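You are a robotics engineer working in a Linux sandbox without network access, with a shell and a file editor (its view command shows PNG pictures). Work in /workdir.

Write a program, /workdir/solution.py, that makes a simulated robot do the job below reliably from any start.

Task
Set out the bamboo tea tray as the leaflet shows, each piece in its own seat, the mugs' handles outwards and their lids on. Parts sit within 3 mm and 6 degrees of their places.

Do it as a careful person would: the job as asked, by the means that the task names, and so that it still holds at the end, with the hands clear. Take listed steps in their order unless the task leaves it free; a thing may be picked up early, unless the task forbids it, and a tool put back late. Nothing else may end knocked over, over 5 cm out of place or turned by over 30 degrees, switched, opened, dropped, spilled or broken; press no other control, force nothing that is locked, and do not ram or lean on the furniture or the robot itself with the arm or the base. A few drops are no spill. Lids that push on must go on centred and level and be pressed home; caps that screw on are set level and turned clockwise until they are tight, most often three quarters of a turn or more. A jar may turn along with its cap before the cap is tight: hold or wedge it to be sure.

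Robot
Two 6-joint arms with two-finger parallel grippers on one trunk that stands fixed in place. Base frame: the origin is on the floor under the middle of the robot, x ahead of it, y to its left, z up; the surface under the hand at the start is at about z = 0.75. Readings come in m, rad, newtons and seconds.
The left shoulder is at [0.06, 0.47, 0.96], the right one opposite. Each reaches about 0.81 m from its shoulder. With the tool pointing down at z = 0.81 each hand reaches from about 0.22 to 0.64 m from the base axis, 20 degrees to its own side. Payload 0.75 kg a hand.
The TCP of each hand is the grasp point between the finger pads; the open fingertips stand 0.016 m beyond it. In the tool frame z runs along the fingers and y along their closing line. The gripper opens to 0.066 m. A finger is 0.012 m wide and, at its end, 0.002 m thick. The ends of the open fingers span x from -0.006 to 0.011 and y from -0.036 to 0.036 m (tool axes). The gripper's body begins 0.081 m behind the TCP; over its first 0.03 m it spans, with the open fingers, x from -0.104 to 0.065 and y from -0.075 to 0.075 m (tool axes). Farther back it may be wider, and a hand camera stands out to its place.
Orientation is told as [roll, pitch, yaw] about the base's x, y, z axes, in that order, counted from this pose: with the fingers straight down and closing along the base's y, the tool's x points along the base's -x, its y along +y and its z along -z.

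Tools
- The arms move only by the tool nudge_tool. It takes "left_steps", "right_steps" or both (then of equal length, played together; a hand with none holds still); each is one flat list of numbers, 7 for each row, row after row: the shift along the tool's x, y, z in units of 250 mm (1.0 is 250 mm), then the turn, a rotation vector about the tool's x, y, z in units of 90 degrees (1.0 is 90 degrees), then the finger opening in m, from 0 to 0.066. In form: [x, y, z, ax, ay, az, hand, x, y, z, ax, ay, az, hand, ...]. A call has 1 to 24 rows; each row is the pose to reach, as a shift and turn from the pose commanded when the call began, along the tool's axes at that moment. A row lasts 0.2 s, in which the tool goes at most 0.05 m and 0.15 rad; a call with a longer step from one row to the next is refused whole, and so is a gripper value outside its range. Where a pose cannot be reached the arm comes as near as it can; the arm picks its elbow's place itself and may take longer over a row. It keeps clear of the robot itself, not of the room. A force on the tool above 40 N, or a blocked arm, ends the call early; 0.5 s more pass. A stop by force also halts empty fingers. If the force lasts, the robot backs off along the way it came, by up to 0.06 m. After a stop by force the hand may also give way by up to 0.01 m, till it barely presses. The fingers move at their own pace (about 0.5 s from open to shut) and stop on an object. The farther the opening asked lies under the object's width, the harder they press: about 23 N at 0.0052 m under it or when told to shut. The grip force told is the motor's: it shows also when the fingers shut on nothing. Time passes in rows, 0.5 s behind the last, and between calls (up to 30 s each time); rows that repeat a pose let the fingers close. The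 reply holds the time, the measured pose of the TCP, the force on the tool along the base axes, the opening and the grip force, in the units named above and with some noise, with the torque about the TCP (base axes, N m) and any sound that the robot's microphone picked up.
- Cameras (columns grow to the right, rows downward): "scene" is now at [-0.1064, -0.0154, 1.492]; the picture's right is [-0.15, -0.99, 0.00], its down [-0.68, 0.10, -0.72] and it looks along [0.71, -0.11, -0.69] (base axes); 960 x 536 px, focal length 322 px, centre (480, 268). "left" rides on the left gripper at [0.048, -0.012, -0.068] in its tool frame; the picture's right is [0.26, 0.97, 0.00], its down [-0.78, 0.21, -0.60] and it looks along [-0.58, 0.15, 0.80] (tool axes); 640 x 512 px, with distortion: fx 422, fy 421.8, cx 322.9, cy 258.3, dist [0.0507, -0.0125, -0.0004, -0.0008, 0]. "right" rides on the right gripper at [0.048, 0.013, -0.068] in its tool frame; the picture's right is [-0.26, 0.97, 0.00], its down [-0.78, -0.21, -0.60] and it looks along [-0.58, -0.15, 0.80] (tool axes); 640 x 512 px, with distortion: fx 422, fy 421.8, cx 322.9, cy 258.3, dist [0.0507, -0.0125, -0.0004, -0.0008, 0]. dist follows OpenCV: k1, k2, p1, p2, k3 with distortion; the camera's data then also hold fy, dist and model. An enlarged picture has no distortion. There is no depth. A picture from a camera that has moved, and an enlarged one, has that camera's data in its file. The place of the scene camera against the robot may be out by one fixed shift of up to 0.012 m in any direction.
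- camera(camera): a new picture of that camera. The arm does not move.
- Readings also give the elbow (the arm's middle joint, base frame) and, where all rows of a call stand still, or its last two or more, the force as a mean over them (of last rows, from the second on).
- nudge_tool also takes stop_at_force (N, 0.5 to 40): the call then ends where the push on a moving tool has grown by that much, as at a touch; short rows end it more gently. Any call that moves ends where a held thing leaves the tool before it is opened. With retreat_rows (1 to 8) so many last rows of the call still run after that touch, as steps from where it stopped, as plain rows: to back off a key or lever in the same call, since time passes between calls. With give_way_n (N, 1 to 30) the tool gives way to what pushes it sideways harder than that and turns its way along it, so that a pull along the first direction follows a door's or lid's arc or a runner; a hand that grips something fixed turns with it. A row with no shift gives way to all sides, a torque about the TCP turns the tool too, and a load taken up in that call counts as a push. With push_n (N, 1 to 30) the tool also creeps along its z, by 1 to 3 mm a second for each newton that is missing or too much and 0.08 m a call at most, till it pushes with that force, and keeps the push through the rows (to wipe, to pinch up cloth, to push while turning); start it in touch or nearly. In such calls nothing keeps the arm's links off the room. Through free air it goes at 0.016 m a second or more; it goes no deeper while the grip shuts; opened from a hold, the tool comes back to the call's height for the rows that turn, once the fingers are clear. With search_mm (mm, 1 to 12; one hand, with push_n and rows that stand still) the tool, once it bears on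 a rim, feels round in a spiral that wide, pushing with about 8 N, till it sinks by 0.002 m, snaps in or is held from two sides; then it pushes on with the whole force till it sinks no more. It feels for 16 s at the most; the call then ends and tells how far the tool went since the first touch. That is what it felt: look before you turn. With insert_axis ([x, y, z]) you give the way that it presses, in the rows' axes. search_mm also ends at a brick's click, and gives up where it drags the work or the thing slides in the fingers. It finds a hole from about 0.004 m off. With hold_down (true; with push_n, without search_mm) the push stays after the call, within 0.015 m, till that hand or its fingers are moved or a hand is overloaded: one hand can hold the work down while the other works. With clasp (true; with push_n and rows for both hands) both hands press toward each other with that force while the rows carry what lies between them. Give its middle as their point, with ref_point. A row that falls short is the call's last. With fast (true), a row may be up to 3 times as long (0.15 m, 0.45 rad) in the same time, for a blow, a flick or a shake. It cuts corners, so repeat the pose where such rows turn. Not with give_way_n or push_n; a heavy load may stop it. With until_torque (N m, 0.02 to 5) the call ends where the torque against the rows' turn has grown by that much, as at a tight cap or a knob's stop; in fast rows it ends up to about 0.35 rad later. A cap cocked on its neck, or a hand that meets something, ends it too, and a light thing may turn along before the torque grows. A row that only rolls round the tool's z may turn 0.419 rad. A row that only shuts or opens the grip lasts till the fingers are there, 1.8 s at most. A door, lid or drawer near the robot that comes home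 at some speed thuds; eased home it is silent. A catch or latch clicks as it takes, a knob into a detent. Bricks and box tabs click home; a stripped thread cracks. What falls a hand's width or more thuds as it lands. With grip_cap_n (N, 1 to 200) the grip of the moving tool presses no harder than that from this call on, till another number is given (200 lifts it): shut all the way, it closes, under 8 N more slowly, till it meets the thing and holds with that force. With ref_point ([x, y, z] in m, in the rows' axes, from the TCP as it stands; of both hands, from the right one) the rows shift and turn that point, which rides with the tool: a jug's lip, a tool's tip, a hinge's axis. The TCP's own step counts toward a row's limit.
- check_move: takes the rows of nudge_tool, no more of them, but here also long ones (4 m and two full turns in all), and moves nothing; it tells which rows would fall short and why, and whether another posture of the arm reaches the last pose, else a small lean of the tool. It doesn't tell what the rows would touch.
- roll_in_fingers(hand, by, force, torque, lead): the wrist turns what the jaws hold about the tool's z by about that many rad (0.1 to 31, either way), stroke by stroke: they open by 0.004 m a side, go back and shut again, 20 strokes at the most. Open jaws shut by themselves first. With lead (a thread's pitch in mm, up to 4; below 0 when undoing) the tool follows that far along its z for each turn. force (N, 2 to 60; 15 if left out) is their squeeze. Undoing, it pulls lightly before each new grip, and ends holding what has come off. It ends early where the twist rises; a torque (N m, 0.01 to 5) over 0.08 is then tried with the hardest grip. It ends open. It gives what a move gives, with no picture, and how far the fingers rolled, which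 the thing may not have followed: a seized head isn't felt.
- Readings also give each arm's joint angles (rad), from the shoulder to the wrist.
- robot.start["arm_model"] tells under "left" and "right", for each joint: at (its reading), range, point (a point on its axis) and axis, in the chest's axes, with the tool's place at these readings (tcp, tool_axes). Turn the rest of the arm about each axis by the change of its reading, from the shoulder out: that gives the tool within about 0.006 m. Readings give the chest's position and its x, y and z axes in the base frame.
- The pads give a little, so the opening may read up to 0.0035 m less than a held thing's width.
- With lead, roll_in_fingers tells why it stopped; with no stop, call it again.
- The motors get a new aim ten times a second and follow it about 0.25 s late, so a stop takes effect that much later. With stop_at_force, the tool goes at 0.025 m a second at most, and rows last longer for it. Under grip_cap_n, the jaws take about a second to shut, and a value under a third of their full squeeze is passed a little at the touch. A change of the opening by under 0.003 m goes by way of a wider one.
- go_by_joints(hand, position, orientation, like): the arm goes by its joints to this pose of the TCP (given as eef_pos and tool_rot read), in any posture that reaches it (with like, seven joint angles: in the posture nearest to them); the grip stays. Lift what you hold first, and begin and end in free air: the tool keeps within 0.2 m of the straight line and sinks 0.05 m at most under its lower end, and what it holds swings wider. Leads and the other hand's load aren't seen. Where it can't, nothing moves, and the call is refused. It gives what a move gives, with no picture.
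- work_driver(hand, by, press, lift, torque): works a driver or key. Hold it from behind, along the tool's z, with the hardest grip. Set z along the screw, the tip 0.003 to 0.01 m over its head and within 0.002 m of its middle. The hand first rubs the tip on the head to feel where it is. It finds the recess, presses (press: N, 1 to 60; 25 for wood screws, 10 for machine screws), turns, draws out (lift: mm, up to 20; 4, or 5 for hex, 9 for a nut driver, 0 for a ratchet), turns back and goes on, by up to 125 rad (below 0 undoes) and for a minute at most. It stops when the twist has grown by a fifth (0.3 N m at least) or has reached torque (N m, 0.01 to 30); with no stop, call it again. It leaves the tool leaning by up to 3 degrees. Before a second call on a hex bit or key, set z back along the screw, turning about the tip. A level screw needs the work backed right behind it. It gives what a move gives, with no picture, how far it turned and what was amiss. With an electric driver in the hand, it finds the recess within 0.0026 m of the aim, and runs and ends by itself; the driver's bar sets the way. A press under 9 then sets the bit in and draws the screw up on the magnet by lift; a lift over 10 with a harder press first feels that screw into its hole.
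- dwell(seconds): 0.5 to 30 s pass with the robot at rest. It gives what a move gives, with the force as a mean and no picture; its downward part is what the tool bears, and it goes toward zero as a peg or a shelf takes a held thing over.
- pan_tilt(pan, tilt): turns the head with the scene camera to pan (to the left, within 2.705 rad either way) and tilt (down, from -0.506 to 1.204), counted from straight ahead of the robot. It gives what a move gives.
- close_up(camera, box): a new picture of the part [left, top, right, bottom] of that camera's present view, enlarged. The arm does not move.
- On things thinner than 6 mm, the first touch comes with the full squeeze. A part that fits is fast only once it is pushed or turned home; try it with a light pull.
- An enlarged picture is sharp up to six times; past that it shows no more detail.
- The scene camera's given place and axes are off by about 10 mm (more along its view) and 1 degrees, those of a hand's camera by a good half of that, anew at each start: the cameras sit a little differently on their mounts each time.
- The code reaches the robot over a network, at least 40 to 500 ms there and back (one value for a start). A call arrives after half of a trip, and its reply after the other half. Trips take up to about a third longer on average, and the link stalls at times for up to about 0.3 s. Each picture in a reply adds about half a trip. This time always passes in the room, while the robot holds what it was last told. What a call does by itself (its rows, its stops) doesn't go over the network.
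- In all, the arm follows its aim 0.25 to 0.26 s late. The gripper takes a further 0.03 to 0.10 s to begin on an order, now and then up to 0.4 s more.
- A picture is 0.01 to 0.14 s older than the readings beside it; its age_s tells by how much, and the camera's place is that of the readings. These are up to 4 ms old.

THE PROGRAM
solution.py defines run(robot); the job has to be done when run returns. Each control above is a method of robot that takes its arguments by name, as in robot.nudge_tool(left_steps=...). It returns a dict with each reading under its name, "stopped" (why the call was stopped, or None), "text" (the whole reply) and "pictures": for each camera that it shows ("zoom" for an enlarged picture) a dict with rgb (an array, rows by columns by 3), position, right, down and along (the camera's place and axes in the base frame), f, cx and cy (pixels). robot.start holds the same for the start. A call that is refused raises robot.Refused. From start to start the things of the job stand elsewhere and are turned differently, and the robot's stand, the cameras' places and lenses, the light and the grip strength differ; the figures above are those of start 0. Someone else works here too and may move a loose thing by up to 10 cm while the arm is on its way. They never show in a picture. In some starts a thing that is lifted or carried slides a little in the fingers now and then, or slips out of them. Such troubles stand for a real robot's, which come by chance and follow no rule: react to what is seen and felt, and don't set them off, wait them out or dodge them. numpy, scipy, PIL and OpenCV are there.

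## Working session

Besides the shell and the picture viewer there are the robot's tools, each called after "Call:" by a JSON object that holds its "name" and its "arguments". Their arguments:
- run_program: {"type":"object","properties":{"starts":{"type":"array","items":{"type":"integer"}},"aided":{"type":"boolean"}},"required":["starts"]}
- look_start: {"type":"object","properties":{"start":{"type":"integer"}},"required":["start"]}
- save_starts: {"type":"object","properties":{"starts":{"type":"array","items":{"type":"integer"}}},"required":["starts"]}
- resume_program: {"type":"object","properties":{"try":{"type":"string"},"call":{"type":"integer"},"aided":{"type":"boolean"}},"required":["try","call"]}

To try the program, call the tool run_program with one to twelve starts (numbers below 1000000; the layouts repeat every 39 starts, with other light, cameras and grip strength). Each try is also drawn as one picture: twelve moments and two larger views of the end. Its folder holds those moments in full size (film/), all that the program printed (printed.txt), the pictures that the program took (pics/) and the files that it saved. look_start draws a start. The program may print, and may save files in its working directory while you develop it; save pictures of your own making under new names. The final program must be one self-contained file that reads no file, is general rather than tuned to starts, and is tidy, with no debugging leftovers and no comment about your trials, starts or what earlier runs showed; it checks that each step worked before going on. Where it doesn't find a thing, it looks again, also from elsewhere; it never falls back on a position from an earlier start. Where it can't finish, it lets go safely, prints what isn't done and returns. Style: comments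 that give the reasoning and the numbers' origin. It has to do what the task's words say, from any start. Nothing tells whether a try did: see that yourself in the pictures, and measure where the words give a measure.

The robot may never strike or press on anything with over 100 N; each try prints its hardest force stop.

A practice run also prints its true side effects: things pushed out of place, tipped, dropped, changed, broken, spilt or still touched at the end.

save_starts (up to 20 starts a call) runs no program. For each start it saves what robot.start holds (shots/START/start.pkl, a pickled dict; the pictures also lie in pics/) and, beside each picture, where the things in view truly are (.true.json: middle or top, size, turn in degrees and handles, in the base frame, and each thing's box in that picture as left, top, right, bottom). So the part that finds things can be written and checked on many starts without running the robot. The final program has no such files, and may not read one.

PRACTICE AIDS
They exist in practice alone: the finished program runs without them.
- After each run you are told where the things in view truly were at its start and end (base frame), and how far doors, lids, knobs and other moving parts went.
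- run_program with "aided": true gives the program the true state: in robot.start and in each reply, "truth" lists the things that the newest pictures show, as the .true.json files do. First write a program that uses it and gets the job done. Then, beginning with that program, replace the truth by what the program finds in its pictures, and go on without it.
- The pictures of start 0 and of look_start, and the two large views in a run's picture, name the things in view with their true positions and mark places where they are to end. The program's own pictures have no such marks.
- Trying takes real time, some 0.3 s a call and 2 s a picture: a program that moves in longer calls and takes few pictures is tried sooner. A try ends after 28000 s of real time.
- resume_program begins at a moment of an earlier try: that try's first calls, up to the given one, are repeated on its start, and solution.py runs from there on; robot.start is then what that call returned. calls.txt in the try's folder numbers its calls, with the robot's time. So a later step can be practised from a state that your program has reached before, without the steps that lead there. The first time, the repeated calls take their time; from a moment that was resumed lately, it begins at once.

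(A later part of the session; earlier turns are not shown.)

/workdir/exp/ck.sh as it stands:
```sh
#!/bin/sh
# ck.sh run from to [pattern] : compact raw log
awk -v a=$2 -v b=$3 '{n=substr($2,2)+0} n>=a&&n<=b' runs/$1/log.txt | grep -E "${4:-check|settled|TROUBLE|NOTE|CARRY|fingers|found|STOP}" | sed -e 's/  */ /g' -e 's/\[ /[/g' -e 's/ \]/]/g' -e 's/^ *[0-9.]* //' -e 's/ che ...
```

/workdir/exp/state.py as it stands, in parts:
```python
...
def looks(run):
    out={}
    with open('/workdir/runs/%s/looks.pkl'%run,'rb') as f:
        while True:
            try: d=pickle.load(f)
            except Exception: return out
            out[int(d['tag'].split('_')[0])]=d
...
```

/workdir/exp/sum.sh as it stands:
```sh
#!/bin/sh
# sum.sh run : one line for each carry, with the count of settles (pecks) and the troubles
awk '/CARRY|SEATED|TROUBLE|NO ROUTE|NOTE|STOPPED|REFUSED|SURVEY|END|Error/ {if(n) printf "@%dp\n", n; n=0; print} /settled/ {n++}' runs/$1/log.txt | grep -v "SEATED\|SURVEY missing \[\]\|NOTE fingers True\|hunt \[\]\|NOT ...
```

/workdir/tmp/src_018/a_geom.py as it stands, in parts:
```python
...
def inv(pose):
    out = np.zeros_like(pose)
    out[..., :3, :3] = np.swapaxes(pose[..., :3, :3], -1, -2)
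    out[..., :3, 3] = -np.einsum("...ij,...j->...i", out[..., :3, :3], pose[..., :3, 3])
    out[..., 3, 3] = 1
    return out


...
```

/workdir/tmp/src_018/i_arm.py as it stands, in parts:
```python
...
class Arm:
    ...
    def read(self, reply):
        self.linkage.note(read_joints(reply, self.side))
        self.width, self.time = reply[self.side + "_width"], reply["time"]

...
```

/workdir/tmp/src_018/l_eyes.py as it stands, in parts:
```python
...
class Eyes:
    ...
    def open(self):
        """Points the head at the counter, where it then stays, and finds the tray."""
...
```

```bash
cd /workdir && sh exp/ck.sh 018_start24 1021 1070 "move|STOP|CARRY|check|NOTE|fingers|RECOV" | cut -c1-200; cat src/i_arm.py
```

```text
c1021 T 0.83 s[-0. -0. -0.1 1.2 0.5 0.3] 
c1021 CARRY mug [797.4 264.7 792.9] tilt 0 seat [-62. 96. 8.] left cost 10.2 w6 pad[-26.2 16.3 77.6] lean 57>50 relay [460.6 298.2 758.4] cpu 481
c1024 move l pace 30.0 miss [-0.6 -0.4 -1.3] dq [-0. -1.2 6.7 -6.4 -5.2 8.4] F [-3.9 2. -0.5] w 14.9
c1027 move l pace 10.0 miss [-1. -0.3 -1.4] dq [-0.3 -2.3 7.8 -3.5 -2.5 5.9] F [-10.9 2.2 -1.] w 14.9
c1028 T 0.56 
c1029 move l pace 10.0 miss [-1. 0.7 -2.3] dq [0.5 -0.4 4.7 1.4 2.2 0.7] F [3.4 -1.3 -1.3] w 14.9
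c1030 move l pace 10.0 miss [-0.3 -0.3 -1.] dq [0.4 -1.2 7.2 -10.3 -8.1 7.8] F [-10.5 2.3 -0.6] w 14.9
c1031 move l pace 3.8 miss [-1.5 1. -3.] dq [1.3 -3.3 13.5 -5.2 -4.3 5.1] F [-8.7 1.5 0.5] w 14.9
c1032 move l pace 10.0 miss [-0.6 1. -1.] dq [0.8 -1.6 3.7 3.9 2.7 -6.7] F [9.3 -2.5 -0.1] w 14.9
c1033 move l pace 10.0 miss [-0.2 0.6 -0.6] dq [1.5 0.3 -0.3 -8.3 2.7 11.1] F [-7.7 0.5 -0.3] w 15.0
c1034 fingers l asked 0.0 read 6.9
c1035 move l pace 5.0 miss [-0.4 0.6 0.9] dq [-0.1 -6.2 10.7 7.3 -6.6 -12.6] F [0.2 0.7 -2.3] w 6.4
c1036 STOPPED stopped in row 4 (left hand): the force on the tool passed its limit at 40 N (the readings are from after the stop); the commanded pose 
c1036 TROUBLE in move stopped in row 4 (left hand): the force on the tool passed its limit at 40 N (the readings are from after the stop); the command
c1036 RECOVER
c1037 move r pace 10.0 miss [-0.5 -0.4 -0.2] dq [-1.1 -2.4 3. 0.1 -1.3 -2.7] F [1.1 0.8 -0.3] w 65.7
c1039 move r pace 30.0 miss [-0.6 -0.3 0.9] dq [-3.8 -5.4 0.2 1.2 -1.6 2.5] F [1.5 0.4 0.1] w 65.7
c1041 move l pace 10.0 miss [-1.9 1. -21.7] dq [1. 30.6 -8.7 -0.9 15.3 3.4] F [14. -3.4 -2.4] w 6.3
c1044 T 0.91 h[-0.5 -3.9 -1.4 -0.9 0.6 2.] 
c1047 CARRY mug [785.3 267.8 878.3] tilt 3 seat [-62. 96. 8.] left cost 4.1 w7 pad[-25.9 18.6 78.2] lean 55>54 relay [484.7 314. 758.4] cpu 491
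c1048 STOPPED stopped in row 4 (left hand): the force on the tool passed its limit at 40 N (the readings are from after the stop); the commanded pose 
c1048 TROUBLE in move stopped in row 4 (left hand): the force on the tool passed its limit at 40 N (the readings are from after the stop); the command
c1048 RECOVER
c1049 move l pace 10.0 miss [-2.4 1.3 -6.1] dq [0.1 6.5 -5.3 7.2 22.8 -4.8] F [18.5 -4. -3.5] w 6.3
c1052 T 0.93 h[-0.1 0.1 -0.4 0.4 0.6 1.7] 
c1055 NOTE set_down mug
c1057 move l pace 30.0 miss [0.7 -0.1 0.8] dq [-0.2 0.7 -3.1 1.2 0.9 -3.3] F [0.5 -0.4 -2.3] w 6.3
c1058 move l pace 3.8 miss [1.6 -0. 1.9] dq [0. 1.4 -7. 1.6 2.1 -1.8] F [-5.1 1.4 -1.6] w 6.4
c1059 move l pace 3.8 miss [1.3 0.2 2.1] dq [0.4 -1.2 -0.4 13.1 -3. -15.6] F [-6. 2.8 -3.4] w 6.2
c1060 move l pace 3.8 miss [0.9 0.7 -0.2] dq [0.8 3. -4. 3.4 1.4 -6.9] F [-7.5 3. -2.3] w 6.2
c1061 move l pace 3.8 miss [-1.1 -0.7 -6.6] dq [-1.8 11.6 -3.9 -5.8 3.3 1.2] F [-3. 1.7 3.3] w 6.2
c1062 fingers l asked 16.2 read 16.5
c1062 RECOVER
c1063 move l pace 10.0 miss [-0.2 1.7 1.3] dq [1.4 -2.7 0.6 0.7 4.2 0.9] F [2.5 -1. -0.7] w 16.5
c1064 move l pace 30.0 miss [-1.5 -0.3 2.3] dq [0.2 -7.4 -3.3 -0.8 3.6 -5.1] F [0.5 -1.2 -1.9] w 16.5
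c1069 CARRY mug [716.6 301.2 800.3] tilt 0 seat [-62. 96. 8.] left cost 4.0 w5 pad[18.3 -25. 73.2] lean 30>30 relay [511.5 281.1 758.4] cpu 500
c1070 move l pace 30.0 miss [-0.9 -0.6 -1.4] dq [-0.7 -1.3 7.1 -2.8 -4.8 0.3] F [-4.1 1.5 -1.5] w 15.3


# --------------------------------------------------------------------------
# Moving an arm.  Paths are laid out in joint readings, and each joint is aimed
# beyond its goal by as much as weight and friction will hold it back.
# --------------------------------------------------------------------------

class Trouble(Exception):
    """A step did not go as planned; the scene has to be looked at anew."""


class Lag:
    """How far each joint comes to rest from its aim: a sag, less a band along the way it moved.

    Both grow with the weight's torque.  The usual values (mrad, and mrad per N m) are from
    stepping each joint to and fro; they are refined after every move through free air.
    """

    USUAL = np.array([[0, 0, 2.5, 0], [1.1, 3.28, 8, 1.55], [-2, 2.4, 3, 1.8],
                      [0, 10, 3, 5], [-1, 9, 3.5, 5], [0, 20, 4.5, 0]]) * 1e-3
    SPREAD = 0.2 * np.abs(USUAL) + [1e-3, 0, 3e-4, 0]
    DRIFT = np.array([0.2, 0.7, 0.5, 0.3, 0.3, 0.3]) * 1e-3  # what the model misses, per 0.2 rad
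    SCATTER = np.array([1.5, 2, 4.5, 3, 4, 4]) * 1e-3  # of the same move, made many times

    def __init__(self):
        self.values = self.USUAL.copy()
        self.cov = self.SPREAD[:, None] ** 2 * np.eye(4)

    @staticmethod
    def terms(torques, ways):
        return np.column_stack([np.ones(6), torques, -ways, -ways * np.abs(torques)])

    def at(self, torques, ways):
        return np.sum(self.terms(torques, ways) * self.values, axis=1)

    def learn(self, torques, ways, lag, travel):
        self.cov[:, [0, 2], [0, 2]] += self.DRIFT[:, None] ** 2 * min(travel / 0.2 + 0.1, 2)
        terms = self.terms(torques, ways) * np.abs(ways)[:, None]
        carried = np.einsum("jab,jb->ja", self.cov, terms)
        gain = carried / (np.sum(carried * terms, axis=1) + self.SCATTER ** 2)[:, None]
        self.values += gain * np.clip(lag - self.at(torques, ways), -0.01, 0.01)[:, None]
        self.cov -= gain[:, :, None] * carried[:, None]


def read_joints(reading, side):
    """Joint angles from both readings, whose noise (0.6 mrad; 1 mrad and 0.3 mm) is independent."""
    joints = np.array(reading[side + "_joint angles"])[[0, 1, 3, 4, 5, 6]] * READING_SIGN[side]
    return blended(side, joints, read_pose(reading, side), np.repeat([1e-3, 0.3 * MM], 3))


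def blended(side, joints, pose, noise):
    tool, axes, places = chain(side, joints)
    slopes = np.linalg.solve(twist_map(tool), joint_twists(axes, places)) / noise[:, None]
    miss = six_of(inv(tool) @ pose) / noise
    return joints + np.linalg.solve(slopes.T @ slopes + np.eye(6) / 6e-4 ** 2, slopes.T @ miss)


@functools.lru_cache(maxsize=8)
def finger_mesh(opening):
    return Mesh(both_fingers(finger_patches(), opening))


@functools.lru_cache(maxsize=8)
def finger_root_mesh(opening):
    """The roots are rounded along x, which shows this close to the lens."""
    (low_x, inner, low_z), (high_x, outer, high_z) = FINGER_ROOT
    outline = oblong((low_x + high_x) / 2, (low_z + high_z) / 2, high_x - low_x, high_z - low_z, 9.9)
    return Mesh(both_fingers(lofted([np.insert(outline, 1, y, axis=1) for y in (outer, inner)], BLACK),
                             opening))


class Arm:
    # Joint changes that move the fingertips by under 0.2 mm are not worth the friction's scatter.
    DEADBAND = np.array([0.4, 0.6, 0.5, 1.2, 1.0, 2.0]) * 1e-3
    TRAVEL, APPROACH, CREEP = 30 * MM, 10 * MM, 2.5 * MM  # per row of 0.2 s

    def __init__(self, robot, belief, side):
        self.robot, self.side = robot, side
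        self.linkage = Linkage(belief, side, read_joints(robot.start, side))
        self.mount = inv(chain(side, self.joints)[0]) @ told_pose(robot.start["pictures"][side])
        self.camera = Frame(belief)
        self.camera.put(self.pose @ self.mount, spreads(0.6 * DEG, [4 * MM, 4 * MM, 8 * MM]),
                        self.linkage)
        self.wide = View(robot.start["pictures"][side], self.camera)
        self.lag = Lag()
        self.aim = self.joints  # what the motors were last told, as joint angles
        self.opening = self.width = WIDE_OPEN  # as asked, and as read
        self.held, self.held_width = None, 0.0
        self.time = 0.0

    @property
    def joints(self):
        return self.linkage.joints

    @property
    def pose(self):
        return self.linkage.pose

    def fingers(self):
        return Body(finger_mesh(round(max(self.width, 0), 4)), self.pose)

    def veils(self):
        """The arm's parts, as far as they hide things."""
        parts = [Body(HANDS[self.side], self.pose, True),
                 Body(finger_root_mesh(round(self.width, 3)), self.pose, True)]
        for start, end in zip(self.linkage.places[1:3], self.linkage.places[2:4]):
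            parts.append(Body(LIMB, pose_of(upright_turn(unit(end - start)).T, start), True))
        return parts + [self.fingers()]

    def read(self, reply):
        self.linkage.note(read_joints(reply, self.side))
        self.width, self.time = reply[self.side + "_width"], reply["time"]

    def view(self, point=None):
        """A picture from the hand, enlarged to some 0.25 m about a point if one is given.

        Its told place is the arm's freshest and finest reading.
        """
        if point is None:
            picture = self.robot.camera(camera=self.side)["pictures"][self.side]
        else:
            focal = np.clip(self.wide.local(point)[2] * self.wide.size[0] / 0.25, 500, 1900)
            box = self.wide.box_about(point, focal)
            picture = self.robot.close_up(camera=self.side, box=box)["pictures"]["zoom"]
        told = told_pose(picture) @ inv(self.mount)
        self.linkage.note(blended(self.side, self.joints, told, np.repeat([1e-4, 0.03 * MM], 3)))
        return View(picture, self.camera)

    def jump(self, joints):
        """Goes through free air by the robot's own path, after which the aim is exactly known."""
        pose = chain(self.side, joints)[0]
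        angles = Rotation.from_matrix(pose[:3, :3] @ FINGERS_DOWN).as_euler("xyz")
        reply = self.robot.go_by_joints(
            hand=self.side, position=pose[:3, 3].tolist(), orientation=angles.tolist(),
            like=np.insert(joints * READING_SIGN[self.side], 2, 0).tolist())
        self.aim = joints
        self.read(reply)

    def play(self, aims):
        """Sends aims as rows, cut so that none passes the limits of 0.05 m and 0.15 rad."""
        poses, rows, aims = [chain(self.side, self.aim)[0]], [], list(np.clip(aims, *JOINT_RANGE))
        for start, end in zip([self.aim] + aims, aims):
            pose = chain(self.side, end)[0]
            parts = int(max(np.linalg.norm(pose[:3, 3] - poses[-1][:3, 3]) / 0.046,
                            turn_angle(pose, poses[-1]) / 0.135)) + 1
            rows += list(np.linspace(start, end, parts + 1)[1:])
            poses.append(pose)
        while rows:
            back = inv(chain(self.side, self.aim)[0])
            steps = [six_of(back @ chain(self.side, row)[0]) for row in rows[:24]]
            steps = list(itertools.takewhile(lambda step: np.linalg.norm(step[:3]) < 1.5, steps))
            numbers = [float(number) for step in steps for number in
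                       (*step[3:] / 0.25, *step[:3] / (np.pi / 2), self.opening)]
            try:
                reply = self.robot.nudge_tool(**{self.side + "_steps": numbers})
            except self.robot.Refused as refusal:
                raise Trouble(str(refusal)) from None
            self.aim, rows = rows[len(steps) - 1], rows[len(steps):]
            self.read(reply)
            # The hand trails by some 20 mm at most; a stop or a pose out of reach moves the aim itself.
            trail = six_of(inv(chain(self.side, self.aim)[0]) @ chain(self.side, self.joints)[0])
            if reply["stopped"] or np.linalg.norm(trail / np.repeat([0.2, 45 * MM], 3)) > 1:
                self.aim = self.joints
                raise Trouble(reply["stopped"] or f"the {self.side} arm did not follow")
        if self.has_lost_it():
            raise Trouble(f"the {self.held.name} left the {self.side} hand")

    def has_lost_it(self):
        """A piece that swivels between the pads changes their width too, but not by so much."""
        return self.held and self.width < min(0.4 * self.held_width, self.held_width - 1 * MM)

    def aim_for(self, joints, ways):
        return joints - self.lag.at(weight_torques(*chain(self.side, joints), self.linkage.load), ways)

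    def move(self, path, pace, free=True):
        """Passes through some joint readings, and comes to rest on the last.

        A joint that is left straining creeps on for seconds, so the last row takes the strain off.
        """
        points = [self.joints]
        for end in path:
            a, b = chain(self.side, points[-1])[0], chain(self.side, end)[0]
            parts = max(np.linalg.norm(b[:3, 3] - a[:3, 3]) / pace,
                        max(turn_angle(a, b), np.abs(end - points[-1]).max()) / (4 * pace))
            marks = np.linspace(0, 1, int(parts + 0.9) + 1)[1:]
            if pace > self.APPROACH and len(marks):  # ease out, lest the arm cut the corner
                marks = np.append(marks[:-1], 1 - np.array([0.35, 0.08, 0]) / len(marks))
            points += [points[-1] + mark * (end - points[-1]) for mark in marks]
        points = np.array(points + [path[-1]])
        moving = np.ptp(points, axis=0) > self.DEADBAND
        ways, aims = np.zeros(6), []
        for start, end in zip(points, points[1:]):
            ways = np.where(np.abs(end - start) > 1e-5, np.sign(end - start), ways) * moving
            if not aims and pace <= self.APPROACH:
                aims.append(self.aim_for(start, ways))
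            aims.append(self.aim_for(end, ways))
        self.play(aims + aims[-1:] + [self.aim_for(path[-1], np.zeros(6))])
        if free and np.array_equal(np.clip(aims[-1], *JOINT_RANGE), aims[-1]):
            self.lag.learn(self.linkage.torques, ways, self.joints - aims[-1],
                           np.ptp(points, axis=0).max())

    def glide(self, poses, pace, free=True):
        """Takes the hand along straight lines through some true poses."""
        path, last = [], self.pose
        for pose in poses:
            parts = int(np.linalg.norm(pose[:3, 3] - last[:3, 3]) / min(pace, 15 * MM)
                        + turn_angle(pose, last) / 0.1) + 1
            path += [self.linkage.readings_for(between(last, pose, (k + 1) / parts))[0]
                     for k in range(parts)]
            last = pose
        self.move(path, pace, free)

    def miss(self, pose, point=PAD):
        """From where a point of the hand is to where it would be at a pose."""
        return apply(pose, point) - apply(self.pose, point)

    def settle(self, pose, within, point=PAD, rounds=4):
        """Corrects in small steps till a point of the hand is sideways close enough to its place."""
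        for _ in range(rounds):
            miss = self.miss(pose, point)
            if np.linalg.norm(miss[:2]) > within or abs(miss[2]) > 1.3 * MM:
                self.glide([pose], self.APPROACH)

    def reach_in(self, near, pose):
        """Brings the open fingers about a thing, without pressing on if one lands on it."""
        self.settle(near, 1.2 * MM, rounds=2)
        self.glide([pose], 1.5 * self.CREEP, free=False)
        if np.linalg.norm(self.miss(pose)) > 6 * MM:
            raise Trouble(f"the {self.side} hand was held up")
        self.settle(pose, 1.2 * MM, rounds=2)

    def set_fingers(self, opening):
        self.opening = float(np.clip(opening, 0, WIDE_OPEN))
        self.play([self.aim] * 2)

    def let_go(self, opening):
        self.held, self.linkage.load = None, 0.0
        self.set_fingers(opening)
```

```bash
cd /workdir && cat src/f_belief.py
```

```text
# --------------------------------------------------------------------------
# The estimate.  The hands lie degrees and millimetres from where they are read
# and the seats leave less than a millimetre, so one Kalman filter holds all
# that is uncertain: the arms' errors, the cameras' mounts and every pose.
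# Each picture measures the things in it relative to its camera.
# --------------------------------------------------------------------------

def spreads(turns, shifts, about=np.zeros(3)):
    """The covariance of a pose that may turn about a point and shift by so much."""
    carry = np.eye(6)
    carry[3:, :3] = skew(about)
    sizes = np.concatenate([np.broadcast_to(turns, 3), np.broadcast_to(shifts, 3)])
    return carry * sizes ** 2 @ carry.T


class Belief:
    SIZE = 210  # 2 arms of 24 numbers; 3 cameras, 3 boards and 20 pieces of 6

    def __init__(self):
        self.cov = np.zeros((self.SIZE, self.SIZE))
        self.nodes, self.used = [], 0

    def claim(self, node, count):
        self.nodes.append(node)
        self.used += count
        return slice(self.used - count, self.used)

    def reset(self, columns, cov):
        self.cov[columns] = self.cov[:, columns] = 0
        self.cov[columns, columns] = cov

    @staticmethod
    def link(camera, frame):
        """How a frame moves against a camera, along its own axes, as the estimate changes."""
        return np.linalg.solve(twist_map(frame.pose), frame.sway() - camera.sway())

    def doubt(self, camera, frame):
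        link = self.link(camera, frame)
        return link @ self.cov @ link.T

    def absorb(self, camera, frame, fit, floor):
        """Takes in a fit; floor is the error that no number of edge points averages out."""
        seen = inv(camera.pose) @ fit.pose
        temper = np.linalg.inv(np.eye(6) + fit.info @ floor)
        info, pull = temper @ fit.info, temper @ fit.pull
        total = np.zeros(self.SIZE)
        for attempt in range(4):
            link = self.link(camera, frame)
            miss = six_of(inv(frame.pose) @ camera.pose @ seen) + link @ total
            carried = self.cov @ link.T
            gain = carried @ np.linalg.inv(np.eye(6) + info @ link @ carried)
            step = gain @ (info @ miss + pull) - total
            total += step
            settled = attempt == 3 or np.abs(step).max() < 0.002
            if settled:
                self.cov -= gain @ info @ carried.T
                self.cov = (self.cov + self.cov.T) / 2
            for node in self.nodes:
                node.correct(step[node.columns])
            if settled:
                return


class Frame:
    """An uncertain pose that may ride on another."""

    def __init__(self, belief):
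        self.belief, self.columns = belief, belief.claim(self, 6)
        self.parent, self.local = None, np.eye(4)

    @property
    def pose(self):
        return self.local if self.parent is None else self.parent.pose @ self.local

    def put(self, pose, cov, parent=None, beside=None):
        """Sets the pose, known to cov against the parent or else against the frame it was found beside."""
        self.parent = parent
        self.local = pose.copy() if parent is None else inv(parent.pose) @ pose
        self.belief.reset(self.columns, cov)
        if beside is not None and parent is None:
            link, whole = np.linalg.solve(twist_map(pose), beside.sway()), self.belief.cov
            whole[self.columns] += link @ whole
            whole[:, self.columns] += whole @ link.T

    def loosen(self, cov):
        self.belief.cov[self.columns, self.columns] += cov

    def sway(self):
        """The twist of the frame for a change of each number of the estimate."""
        sway = np.zeros((6, Belief.SIZE)) if self.parent is None else self.parent.sway()
        sway[:, self.columns] += twist_map(self.pose)
        return sway

    def correct(self, step):
        """Moves the frame.  Its doubt stays put in space, lest a common shift seem measured."""
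        if step.any():
            self.local = self.local @ small_pose(step)
            back, cov = twist_map(inv(small_pose(step))), self.belief.cov
            cov[self.columns] = back @ cov[self.columns]
            cov[:, self.columns] = cov[:, self.columns] @ back.T


class Thing(Frame):
    """A board or a piece.  It is `known` while pictures confirm its estimated pose."""

    veil = False

    def __init__(self, belief, kind):
        super().__init__(belief)
        self.kind, self.mesh, self.name = kind, kind.mesh, kind.name
        self.known = False
        self.merit = 0.0  # of the best fit by which it was told from other things
        self.misses = 0  # pictures in a row that should have shown it and did not
        self.lodged = False  # down in its seat, which leaves it little play
        self.oriented = False  # its print or its handle has been seen, so no other turn would fit
        self.toppled = False  # by a single picture, which may mistake how it lies
        self.handled = False  # a hand has held it
        self.tried_grips = []  # since it was last set down as planned

    @property
    def middle(self):
        return apply(self.pose, self.mesh.middle)

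    def slack(self, turns, shifts):
        return spreads(turns, shifts, self.mesh.middle)

    def nudge(self, mm):
        """The covariance of a push by about so many mm.

        Held, a thing slides along the pads and swivels about their closing line.  Level or
        seated, it mostly slides over its ground; propped up, it may move in any way.
        """
        size = mm * MM
        angle = size / max(self.mesh.radius, 30 * MM)
        if isinstance(self.parent, Linkage):
            frame, turns, shifts = self.parent.pose @ pose_of(pos=PAD), (0.35, 1, 0.35), (0.7, 0.15, 0.7)
        else:
            level = max(rest @ self.pose[2, :3] for rest in self.kind.rests) > np.cos(6 * DEG)
            rise = 0.02 if self.kind.is_board else 0.2 if level or self.lodged else 1
            frame, turns, shifts = pose_of(pos=self.middle), (rise, rise, 1), (1, 1, rise)
        link = twist_map(inv(self.pose) @ frame)
        return link @ spreads(angle * np.array(turns), size * np.array(shifts)) @ link.T

    def put(self, pose, cov, parent=None, beside=None):
        super().put(pose, cov, parent, beside)
        self.known, self.misses, self.lodged = True, 0, False

    def forget(self):
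        self.put(self.pose, self.nudge(3.0))
        self.known = self.oriented = False


class Linkage:
    """Where a hand truly is, given its joints' readings.

    Each joint has an offset and gives under the torque on it, the shoulder is mounted a
    little off, and a rest ("play") changes as the arm moves.  The spreads are those that
    came out of fitting this model to pictures of the tray from many postures.
    """

    OFFSET = np.array([1.2, 0.6, 0.6, 3.0, 1.8, 2.2]) * DEG
    GIVE = np.full(6, 0.005)  # rad per N m
    PLAY = np.array([0.9, 1.0, 1.2, 2.0, 2.0, 2.0]) * 1e-3
    MOUNT = np.repeat([0.003, 1.5 * MM], 3)

    def __init__(self, belief, side, joints):
        self.belief, self.side, self.columns = belief, side, belief.claim(self, 24)
        belief.reset(self.columns,
                     np.diag(np.concatenate([self.OFFSET, self.GIVE, self.PLAY, self.MOUNT]) ** 2))
        self.errors = np.zeros((4, 6))
        self.joints, self.load = joints, 0.0
        self.correct(np.zeros(24))

    def at(self, joints):
        """The true pose at these readings, with the joints' axes, places and torques."""
        offset, give, play, mount = self.errors
        torques = weight_torques(*chain(self.side, joints), self.load)
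        pose, axes, places = chain(self.side, joints + offset + give * torques + play)
        foot = pose_of(pos=SHOULDER[self.side])
        return foot @ small_pose(mount) @ inv(foot) @ pose, axes, places, torques

    def readings_for(self, pose):
        """The readings at which the hand truly has a pose, and the reach to spare."""
        offset, give, play, mount = self.errors
        foot = pose_of(pos=SHOULDER[self.side])
        angles, spare = joints_for(self.side, foot @ inv(small_pose(mount)) @ inv(foot) @ pose)
        joints = angles - offset - play
        return joints - give * weight_torques(*chain(self.side, joints), self.load), spare

    def correct(self, step):
        self.errors += step.reshape(4, 6)
        self.pose, self.axes, self.places, self.torques = self.at(self.joints)

    def sway(self):
        sway = np.zeros((6, Belief.SIZE))
        twists = joint_twists(self.axes, self.places)
        sway[:, self.columns] = np.hstack([twists, twists * self.torques, twists,
                                           twist_map(pose_of(pos=SHOULDER[self.side]))])
        return sway

    def note(self, joints):
        """Takes a new reading; the play is forgotten the more, the farther the arm went."""
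        travel = np.abs(joints - self.joints).max()
        kept = np.exp(-travel / 0.25 - min(travel / 0.1, 0.05))
        play = slice(self.columns.start + 12, self.columns.start + 18)
        cov = self.belief.cov
        cov[play] *= kept
        cov[:, play] *= kept
        cov[play, play] += np.diag((1 - kept ** 2) * self.PLAY ** 2)
        self.errors[2] *= kept
        self.joints = joints
        self.correct(np.zeros(24))
```

```bash
cd /workdir && for s in 20 21 25 26 28 29 31; do echo "=== $s $(cat runs/018_start$s/printed.txt)"; W=110 sh exp/sum.sh 018_start$s | grep -E "TROUBLE|NO ROUTE|rethink|votes|@[4-9]p|@[0-9][0-9]p|SURVEY|hunt|ends|handle|refind_held|set_down|look_for|glance|new leg|upended" ; done
```

```text
=== 20 
c945 plan NO ROUTE ['lid']
c1046 votes org+7 cof+4 cof+2 sug+4 sug+3 div+1 div+1 mil+3 mil+4 red+5 yel+7 gre+6 spo+6 spo+5 mug+4 mug+4 in
=== 21 
c148 coffee stick [303 -338 800] R5 w12 50>40 HAND L0 w12 30>20 @4p
c533 plan NO ROUTE ['milk']
c547 ends milk 0.49 
c549 ends milk 0.25 
c551 ends milk 0.26 
c660 yellow carton [601 -52 782] R4 w27 40>40 @6p
c1038 rethink in pick 
c1169 votes org+7 cof+3 cof+3 sug+5 sug+2 div+4 div+3 mil+5 mil+7 red+4 yel+5 gre+5 spo+5 spo+5 mug+4 mug+3 in
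=== 25 
c418 plan NO ROUTE ['divider']
c821 plan NO ROUTE ['mug']
c836 ends mug 0.36 
c838 ends mug 0.31 
c840 ends mug 0.28 
c1048 votes org+7 cof+3 cof+1 sug+4 sug+2 div+2 div+2 mil+6 mil+5 red+5 yel+6 gre+7 spo+4 spo+5 mug+6 mug+4 in
=== 26 
c167 coffee stick [355 -238 801] R5 w12 20>40 HAND L0 w12 30>50 @8p
c298 coffee stick [355 -339 800] R5 w12 50>40 HAND L0 w12 40>30 @10p
c1062 rethink in pick 
c1140 mug [567 442 800] L0 w5 10>10 @6p
c1278 rethink in put_down 
c1278 new leg L4 w63 50>58 relay [441 183 766]
c1290 handle turned 27 True
c1290 rethink in pick 
c1500 votes org+7 cof+4 cof+2 sug+4 sug+3 div+2 div+4 mil+4 mil+5 red+5 yel+5 gre+5 spo+4 spo+5 mug+4 mug+3 in
=== 28 
c78 coffee stick [305 -387 801] tilt 1 R2 w12 59>60 @4p
c410 plan NO ROUTE ['divider']
c469 glance False ['mug'].4
c469 TROUBLE in pick something has been moved
c522 milk [302 -514 763] R0 w39 10>10 @5p
c805 plan NO ROUTE ['spoon']
c1140 votes org+7 cof+4 cof+2 sug+3 sug+3 div+3 div+0 mil+6 mil+6 red+4 yel+4 gre+5 spo+5 spo+5 mug+5 mug+3 in
=== 29 
c754 rethink in put_down 
c754 new leg L3 w6 0>1 relay [375 154 766]
c1030 votes org+7 cof+3 cof+2 sug+3 sug+1 div+1 div+1 mil+6 mil+6 red+5 yel+5 gre+7 spo+6 spo+7 mug+6 mug+3 in
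=== 31 
c723 TROUBLE in pick the mug is not where it was
c963 votes org+7 cof+4 cof+3 sug+5 sug+2 div+1 div+1 mil+5 mil+4 red+5 yel+6 gre+7 spo+5 spo+6 mug+5 mug+4 inf
```

```bash
cd /workdir && sh exp/ck.sh 018_start26 1135 1310 "check|TROUBLE|CARRY|fingers|found|NOTE|settled|STROKE" | cut -c1-150 | head -70; python3 - <<'E'
exec(open('/workdir/exp/state.py').read())
L=looks('018_start28'); last=None
for n in sorted(L):
    th=L[n]['things']; tray=th[0][2]
    o=[round(float(np.degrees(np.arctan2(*(inv(tray)@p)[[1,0],0]))),1) for nm,k,p in th if nm=='mug']
    if n>850 and (last is None or np.abs(np.array(o)-last).max()>0.7): print(L[n]['tag'],o,end='; '); last=np.array(o)
E
grep CARRY runs/018_start28/log.txt | tail -6 | cut -c1-120
```

```text
c1135 T 0.77 h[1. -0.1 0.9 -0.1 0.4 0.1] s[-0.6 0.1 0.1 0.6 -0.4 0.8] 
c1135 STROKE spoon goal 0.0 got 0.8 [-0.6 0.1 0.1 0.6 -0.4 0.8] bend 0.85 wrist 1.20
c1136 fingers l asked 15.7 read 16.0
c1140 T 0.95 s[-0.2 1.1 -0.7 0.2 -1.1 1.4] 
c1140 CARRY mug [567.9 442.8 800.4] tilt 0 seat [-62. -96. 8.] left cost 0.3 w5 pad[-31.1 2.1 73.2] lean 10>10 seat drop 0 cpu 335
c1146 T 0.74 
c1151 fingers l asked 0.0 read 5.1
c1158 T 0.90 h[-1.6 0.3 0.7 0.5 -0.3 0.2] s[-0.3 1.9 1. -2.6 2.2 27.7] 
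c1162 T 0.86 h[-1.7 0.3 0.7 0.5 -0.2 0.3] s[-0. 0.1 -0.1 0.1 0.9 11.9] 
c1165 S [0. -0. 0.2 0.8 0.4 10.]
c1168 T 0.86 h[-1.8 0.2 0.6 0.3 -0.2 0.3] s[-0.1 0. 0.1 0.7 1.2 2.6] 
c1168 STROKE mug goal 4.0 got 2.6 [-0.1 0. 0.1 0.7 1.2 2.6] bend 0.80 wrist 1.23
c1171 T 0.86 h[-1.8 0.2 0.6 0.2 -0.2 0.2] s[0.2 -0.3 -0.1 1.3 1.8 2.6] 
c1171 STROKE mug goal 0.0 got 2.6 [0.2 -0.3 -0.1 1.3 1.8 2.6] bend 0.81 wrist 1.22
c1174 T 0.86 h[-1.9 0.2 0.5 0.2 -0.1 0.2] s[0.2 -0.3 -0.3 1.9 1.9 3.2] 
c1174 STROKE mug goal -2.0 got 3.2 [0.2 -0.3 -0.3 1.9 1.9 3.2] bend 0.81 wrist 1.22
c1178 T 0.92 h[-2. 0.3 0.5 0.4 -0.1 0.2] s[0.2 -0.1 -0.3 1.2 2.8 10.7] 
c1179 S [0.1 -0.1 0.1 0.3 0.9 10.1]
c1182 T 0.86 h[-2. 0.3 0.5 0.5 -0.2 0.2] s[-0.1 0.1 0.1 0.3 0.7 2.1] 
c1182 STROKE mug goal 4.0 got 2.1 [-0.1 0.1 0.1 0.3 0.7 2.1] bend 0.81 wrist 1.23
c1185 T 0.88 h[-2. 0.3 0.5 0.6 -0.2 0.2] s[0.3 -0.3 -0.2 1.5 1.7 2.4] 
c1185 STROKE mug goal 0.0 got 2.4 [0.3 -0.3 -0.2 1.5 1.7 2.4] bend 0.82 wrist 1.21
c1188 T 0.87 h[-1.8 0.4 0.5 0.6 -0.1 0.4] s[0.2 -0.7 -0.2 3. 2.2 4.2] 
c1188 STROKE mug goal -2.0 got 4.2 [0.2 -0.7 -0.2 3. 2.2 4.2] bend 0.82 wrist 1.21
c1192 T 0.91 h[-1.8 0.4 0.6 0.5 -0.1 0.5] s[0.3 -0.2 -0. 1.3 1.9 13.] 
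c1194 S [0.1 -0.2 -0. 0.2 0.1 12.2]
c1197 T 0.86 h[-2. 0.4 0.6 0.5 -0.1 0.5] s[-0. 0.2 -0.1 -0.1 1.3 3.] 
c1197 STROKE mug goal 4.0 got 3.0 [-0. 0.2 -0.1 -0.1 1.3 3.] bend 0.81 wrist 1.23
c1200 T 0.87 h[-1.9 0.3 0.6 0.6 -0.1 0.3] s[0.3 -0.4 -0.3 1.5 1.8 2.4] 
c1200 STROKE mug goal 0.0 got 2.4 [0.3 -0.4 -0.3 1.5 1.8 2.4] bend 0.82 wrist 1.21
c1203 T 0.89 h[-1.7 0.4 0.7 0.6 -0.1 0.3] s[0.2 -0.5 -0.4 1.5 1.6 2.3] 
c1203 STROKE mug goal -2.0 got 2.3 [0.2 -0.5 -0.4 1.5 1.6 2.3] bend 0.82 wrist 1.21
c1208 T 0.84 h[-1.8 0.4 0.6 0.6 -0.1 0.3] s[0.1 -0. -0.3 1.3 2.6 10.9] 
c1210 S [-0. 0. -0.1 -0.1 -0.3 11.1]
c1213 T 0.86 h[-1.9 0.3 0.6 0.5 -0.1 0.4] s[0.1 -0.2 -0.2 1.4 1.7 5.5] 
c1213 STROKE mug goal 4.0 got 5.5 [0.1 -0.2 -0.2 1.4 1.7 5.5] bend 0.81 wrist 1.23
c1216 T 0.87 h[-1.8 0.4 0.6 0.6 -0.1 0.4] s[0. -0.3 -0.4 1.6 1.6 2.4] 
c1216 STROKE mug goal 0.0 got 2.4 [0. -0.3 -0.4 1.6 1.6 2.4] bend 0.81 wrist 1.22
c1219 T 0.87 h[-1.7 0.4 0.5 0.6 -0.1 0.3] s[0.1 -0.4 -0.6 1.7 1.6 2.4] 
c1219 STROKE mug goal 0.0 got 2.4 [0.1 -0.4 -0.6 1.7 1.6 2.4] bend 0.81 wrist 1.22
c1222 T 0.86 h[-1.8 0.6 0.5 0.6 -0.1 0.4] s[0.1 -0.5 -0.3 3.1 2.5 4.1] 
c1222 STROKE mug goal -2.0 got 4.1 [0.1 -0.5 -0.3 3.1 2.5 4.1] bend 0.81 wrist 1.22
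c1226 T 0.92 h[-1.9 0.6 0.5 0.5 -0.1 0.4] s[0.1 -0.3 0. 0.9 2.5 11.4] 
c1228 S [-0.1 0.2 0.1 -0.7 -0.3 11.1]
c1231 T 0.87 h[-2. 0.5 0.6 0.2 -0.1 0.5] s[0. -0.1 -0.1 1.4 1.6 3.9] 
c1231 STROKE mug goal 4.0 got 3.9 [0. -0.1 -0.1 1.4 1.6 3.9] bend 0.81 wrist 1.22
c1234 T 0.86 h[-2. 0.5 0.5 0.2 -0.1 0.4] s[0.3 -0.5 -0.1 3.6 2.9 5.4] 
c1234 STROKE mug goal 0.0 got 5.4 [0.3 -0.5 -0.1 3.6 2.9 5.4] bend 0.81 wrist 1.22
c1239 T 0.86 h[-2. 0.6 0.5 0.4 -0.1 0.4] s[0.3 -0.2 -0.1 1.5 3.7 11.7] 
c1243 S [-0.3 0.3 0.1 -1.8 -1.4 10.1]
c1246 T 0.88 h[-2.1 0.6 0.6 0.5 -0.1 0.3] s[-0. -0. -0.3 0.3 1.5 5.4] 
c1246 STROKE mug goal 4.0 got 5.4 [-0. -0. -0.3 0.3 1.5 5.4] bend 0.81 wrist 1.22
c1249 T 0.88 h[-1.7 0.6 0.6 0.5 -0.1 0.5] s[0.1 -0.5 -0.4 1.2 1.8 2.2] 
c1249 STROKE mug goal 0.0 got 2.2 [0.1 -0.5 -0.4 1.2 1.8 2.2] bend 0.82 wrist 1.21
c1252 T 0.86 h[-1.6 0.5 0.6 0.5 -0.1 0.3] s[0.1 -0.3 -0.3 1.1 1.8 2.] 
c1252 STROKE mug goal 0.0 got 2.0 [0.1 -0.3 -0.3 1.1 1.8 2.] bend 0.81 wrist 1.22
c1255 T 0.89 h[-1.7 0.5 0.6 0.5 -0.2 0.2] s[0.1 -0.3 -0.3 1.5 1.7 0.2] 
c1255 STROKE mug goal -2.0 got 0.2 [0.1 -0.3 -0.3 1.5 1.7 0.2] bend 0.81 wrist 1.22
c1256 fingers l asked 15.0 read 14.9
c1260 T 0.80 s[-0. -0.1 -0.3 1. 1.4 0.1] 
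c1260 CARRY mug [710.2 295.7 790.9] tilt 37 seat [-62. 96. 8.] left cost 10.3 w63 pad[-11.5 3.1 38.1] lean 29>50 seat drop 0 cpu 368
c1267 T 0.92 
c1270 fingers l asked 0.0 read 62.4
c1278 T 1.00 h[-1.9 -8.2 3.7 2.6 0.2 0.3] s[-2. 9.4 1. -6.4 -3.9 29.9] 
c1278 NOTE rethink in put_down 
c1278 NOTE new leg left cost 4.2 w63 pad[-11.2 3.9 37.2] lean 50>58 relay [441.2 183.8 766.]
c1281 T 1.00 h[0.6 0.5 -0.5 0.1 0.4 0.3] 
c1283 fingers l asked 66.0 read 65.8
c1286 T 0.79 
c1286 CARRY mug [450.1 197.8 808.8] tilt 0 seat [-62. 96. 8.] left cost 0.2 w5 pad[-28.9 11.4 73.2] lean 0>0 seat drop 0 cpu 385
853_left [6.2, 89.8]; 895_left [-89.9, 89.8]; 897_zoom [-88.9, 89.8]; 899_left [-89.8, 89.8]; 1024_zoom [-89.8, 86.2]; 1557.6 c877 CARRY mug [330.4 259.6 800.6] tilt 0 seat [-62. -96.   8.] left cost 0.9 w5 pad[-21.1  22.7  73.2] lean 20>2
1619.0 c910 CARRY mug [640.4 240.9 792.5] tilt 0 seat [-62.  96.   8.] left cost 1.9 w5 pad[-9.1 29.6 73.2] lean 20>20 s
1712.5 c966 CARRY infuser [444.2 415.9 790.2] tilt 0 seat [ 0.  0. 33.] left cost 0.5 w56 pad[ 0.   0.2 59.7] lean 30>30
1782.9 c1009 CARRY infuser [427. 247. 790.] tilt 0 seat [ 0.  0. 33.] left cost 0.0 w56 pad[ 0.   0.  59.7] lean 0>0 sea
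1849.7 c1051 CARRY lid [365.4 528.9 764.6] tilt 0 seat [ 0.  0. 59.] left cost 0.5 w16 pad[ 0.   0.4 18.3] lean 30>30 se
1911.9 c1086 CARRY lid [325.2 399.2 772.7] tilt 0 seat [ 0.  0. 59.] left cost 0.0 w16 pad[ 0.   0.1 18.2] lean 10>10 se
```

```bash
cd /workdir && sh exp/ck.sh 018_start28 910 1030 "check|TROUBLE|CARRY|handle|NOTE|see.*mug" | sed -e 's/ \(tra\|lefmat\|rigmat\|org\|sugsti\|cofsti\|div\|mil\|redcar\|yelcar\|grecar\|spo\|lid\):[0-9.!]*//g' | cut -c1-120 | head -80
```

```text
c910 see 910_zoom mug:0.80
c910 T 0.80 s[-0.1 0. 0.3 -0.1 -0.5 0.3] 
c910 CARRY mug [640.4 240.9 792.5] tilt 0 seat [-62. 96. 8.] left cost 1.9 w5 pad[-9.1 29.6 73.2] lean 20>20 seat drop 0
c918 see 918_left mug:0.88
c920 see 920_left mug:0.94
c920 T 0.94 
c930 see 930_left mug:0.92
c931 see 931_rightzoom mug:0.92 inf:0.73 mug:0.97 inf:0.78
c932 see 932_zoom mug:0.95 mug:0.86 inf:0.70 mil
c932 T 0.95 h[1.1 0.5 0.3 -0.2 0.8 -2.2] s[1.2 -0.3 0.3 -2.5 -0.4 29.7] 
c934 see 934_left mug:0.96
c935 see 935_rightzoom mug:0.93 mug:0.96 inf:0.76
c936 see 936_zoom mug:0.97 mug:0.85 inf:0.79 mil
c936 T 0.97 h[1.1 0.3 0.1 -0.4 0.9 -2.1] s[0.1 -0.1 -0.1 -0.3 -0.7 13.1] 
c941 see 941_left mug:0.96
c942 see 942_rightzoom mug:0.91 mug:0.94 inf:0.74
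c942 T 0.91 h[1.2 0.5 0.1 -0.3 0.9 -2.] s[0.4 0.1 0.2 -1.3 0.9 4.1] 
c944 see 944_left mug:0.95
c945 see 945_rightzoom mug:0.91 mug:0.94 inf:0.75
c945 T 0.91 h[1.3 0.5 0.1 -0.2 0.9 -2.] s[0.2 0.3 0.2 -1.5 -0.1 2.2] 
c947 see 947_left mug:0.95
c948 see 948_rightzoom mug:0.91 mug:0.94 inf:0.75
c948 T 0.91 h[1.3 0.6 0.1 -0.2 0.9 -1.9] s[0.1 0.1 0.1 -1.3 0. 2.2] 
c950 see 950_left mug:0.96
c951 see 951_rightzoom mug:0.92 mug:0.94 inf:0.74
c951 T 0.92 h[1.2 0.5 0.1 -0.2 0.9 -1.9] s[0.1 0.4 0.4 -1.5 -0.4 2.1] 
c954 see 954_left mug:0.95
c955 see 955_rightzoom mug:0.93 mug:0.96 inf:0.76
c955 T 0.93 h[1.3 0.5 0.1 -0.1 0.9 -2.] s[0.3 -0.1 0. -0.6 0.2 10.5] 
c957 see 957_left mug:0.95
c958 see 958_rightzoom mug:0.90 mug:0.94 inf:0.75
c958 T 0.90 h[1.3 0.5 0. -0.1 1. -2.] s[0.3 -0.3 0.1 1. 0.8 2.1] 
c960 see 960_left mug:0.95
c961 see 961_rightzoom mug:0.92 mug:0.94 inf:0.75
c961 T 0.92 h[1.4 0.5 0.1 -0.1 1. -2.] s[0.1 -0. 0.1 -0.6 -0.6 0.8] 
c964 see 964_left mug:0.97
c965 see 965_rightzoom mug:0.94 mug:0.94 inf:0.75
c966 see 966_zoom mug:0.85 mug:0.83 inf:0.71
c966 T 0.85 s[-0. -0. -0. -1. -0.6 0.4] 
c966 CARRY infuser [444.2 415.9 790.2] tilt 0 seat [0. 0. 33.] left cost 0.5 w56 pad[0. 0.2 59.7] lean 30>30 seat drop 0
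c972 T 0.78 
c982 see 982_rightzoom mug:0.87 inf:0.73 c
c983 see 983_zoom mug:0.75 inf:0.61 mug:0.89
c983 T 0.61 h[-0.1 -0.2 -0. 0.6 0.5 0.1] s[0. -0.2 0. 0.4 0.5 75.] 
c986 see 986_rightzoom mug:0.84 mug:0.97 inf:0.71 sugs
c987 see 987_zoom mug:0.73 inf:0.65 mug:0.91
c987 T 0.65 h[-0.1 -0.2 -0. 0.6 0.5 0.1] s[-0.1 -0.1 0. 1.2 0.2 58.] 
c992 see 992_rightzoom mug:0.83 mug:0.96 inf:0.68 sugs
c992 T 0.68 h[-0.2 -0.4 -0.1 0.6 0.6 0.] s[-0.2 0.1 -0. 0.9 0.9 46.5] 
c995 see 995_rightzoom mug:0.81 mug:0.95 inf:0.72 sugs
c995 T 0.72 h[-0.2 -0.2 -0.1 0.7 0.5 0.1] s[-0.4 0.1 -0. 1.4 0.1 35.1] 
c997 see 997_left mug:0.84 inf:0.83
c998 see 998_rightzoom mug:0.83 mug:0.94 inf:0.74
c998 T 0.74 h[-0.2 -0.2 -0.1 0.7 0.5 0.1] s[-0.2 -0. 0. 0.4 0.2 22.6] 
c1000 see 1000_left mug:0.91 inf:0.83
c1001 see 1001_rightzoom mug:0.83 inf:0.74 mug:0.91
c1001 T 0.74 h[-0.1 -0.2 -0.1 0.7 0.5 0.1] s[0.1 -0.1 0. 1.1 1. 12.4] 
c1003 see 1003_left mug:0.92 inf:0.75
c1004 see 1004_rightzoom mug:0.82 inf:0.72 mug:0.92
c1004 T 0.72 h[-0.1 -0.2 -0. 0.7 0.5 0.] s[-0.3 0. -0. 1.3 -0.8 0.7] 
c1007 see 1007_left mug:0.85 inf:0.70
c1008 see 1008_rightzoom mug:0.83 inf:0.82 mug:0.87 greca
c1009 see 1009_zoom mug:0.77 mug:0.89 inf:0.91
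c1009 T 0.91 s[0.2 -0.1 0. 1.7 0.2 0.2] 
c1009 CARRY infuser [427. 247. 790.] tilt 0 seat [0. 0. 33.] left cost 0.0 w56 pad[0. 0. 59.7] lean 0>0 seat drop 0 cpu 
c1016 T 0.94 
c1022 see 1022_left inf:0.77 mug:0.59
c1023 see 1023_rightzoom mug:0.92 inf:0.71
c1024 see 1024_zoom mug:0.84 inf:0.67 mug:0.74 inf:0.87 d
c1024 T 0.67 h[0.3 -0. 0. 0. 0.6 0.2] s[0.1 -0.1 -0. 1.4 -0.8 72.6] 
c1026 see 1026_left inf:0.74 mug:0.78
c1027 see 1027_rightzoom mug:0.89 inf:0.70
c1028 see 1028_zoom mug:0.76 inf:0.70 mug:0.75 inf:0.89 d
c1028 T 0.70 h[0.3 -0.1 0. -0.1 0.6 0.1] s[-0.3 0.1 0. 1.1 -0.5 56.3] 
c1030 see 1030_left inf:0.76 mug:0.69
```

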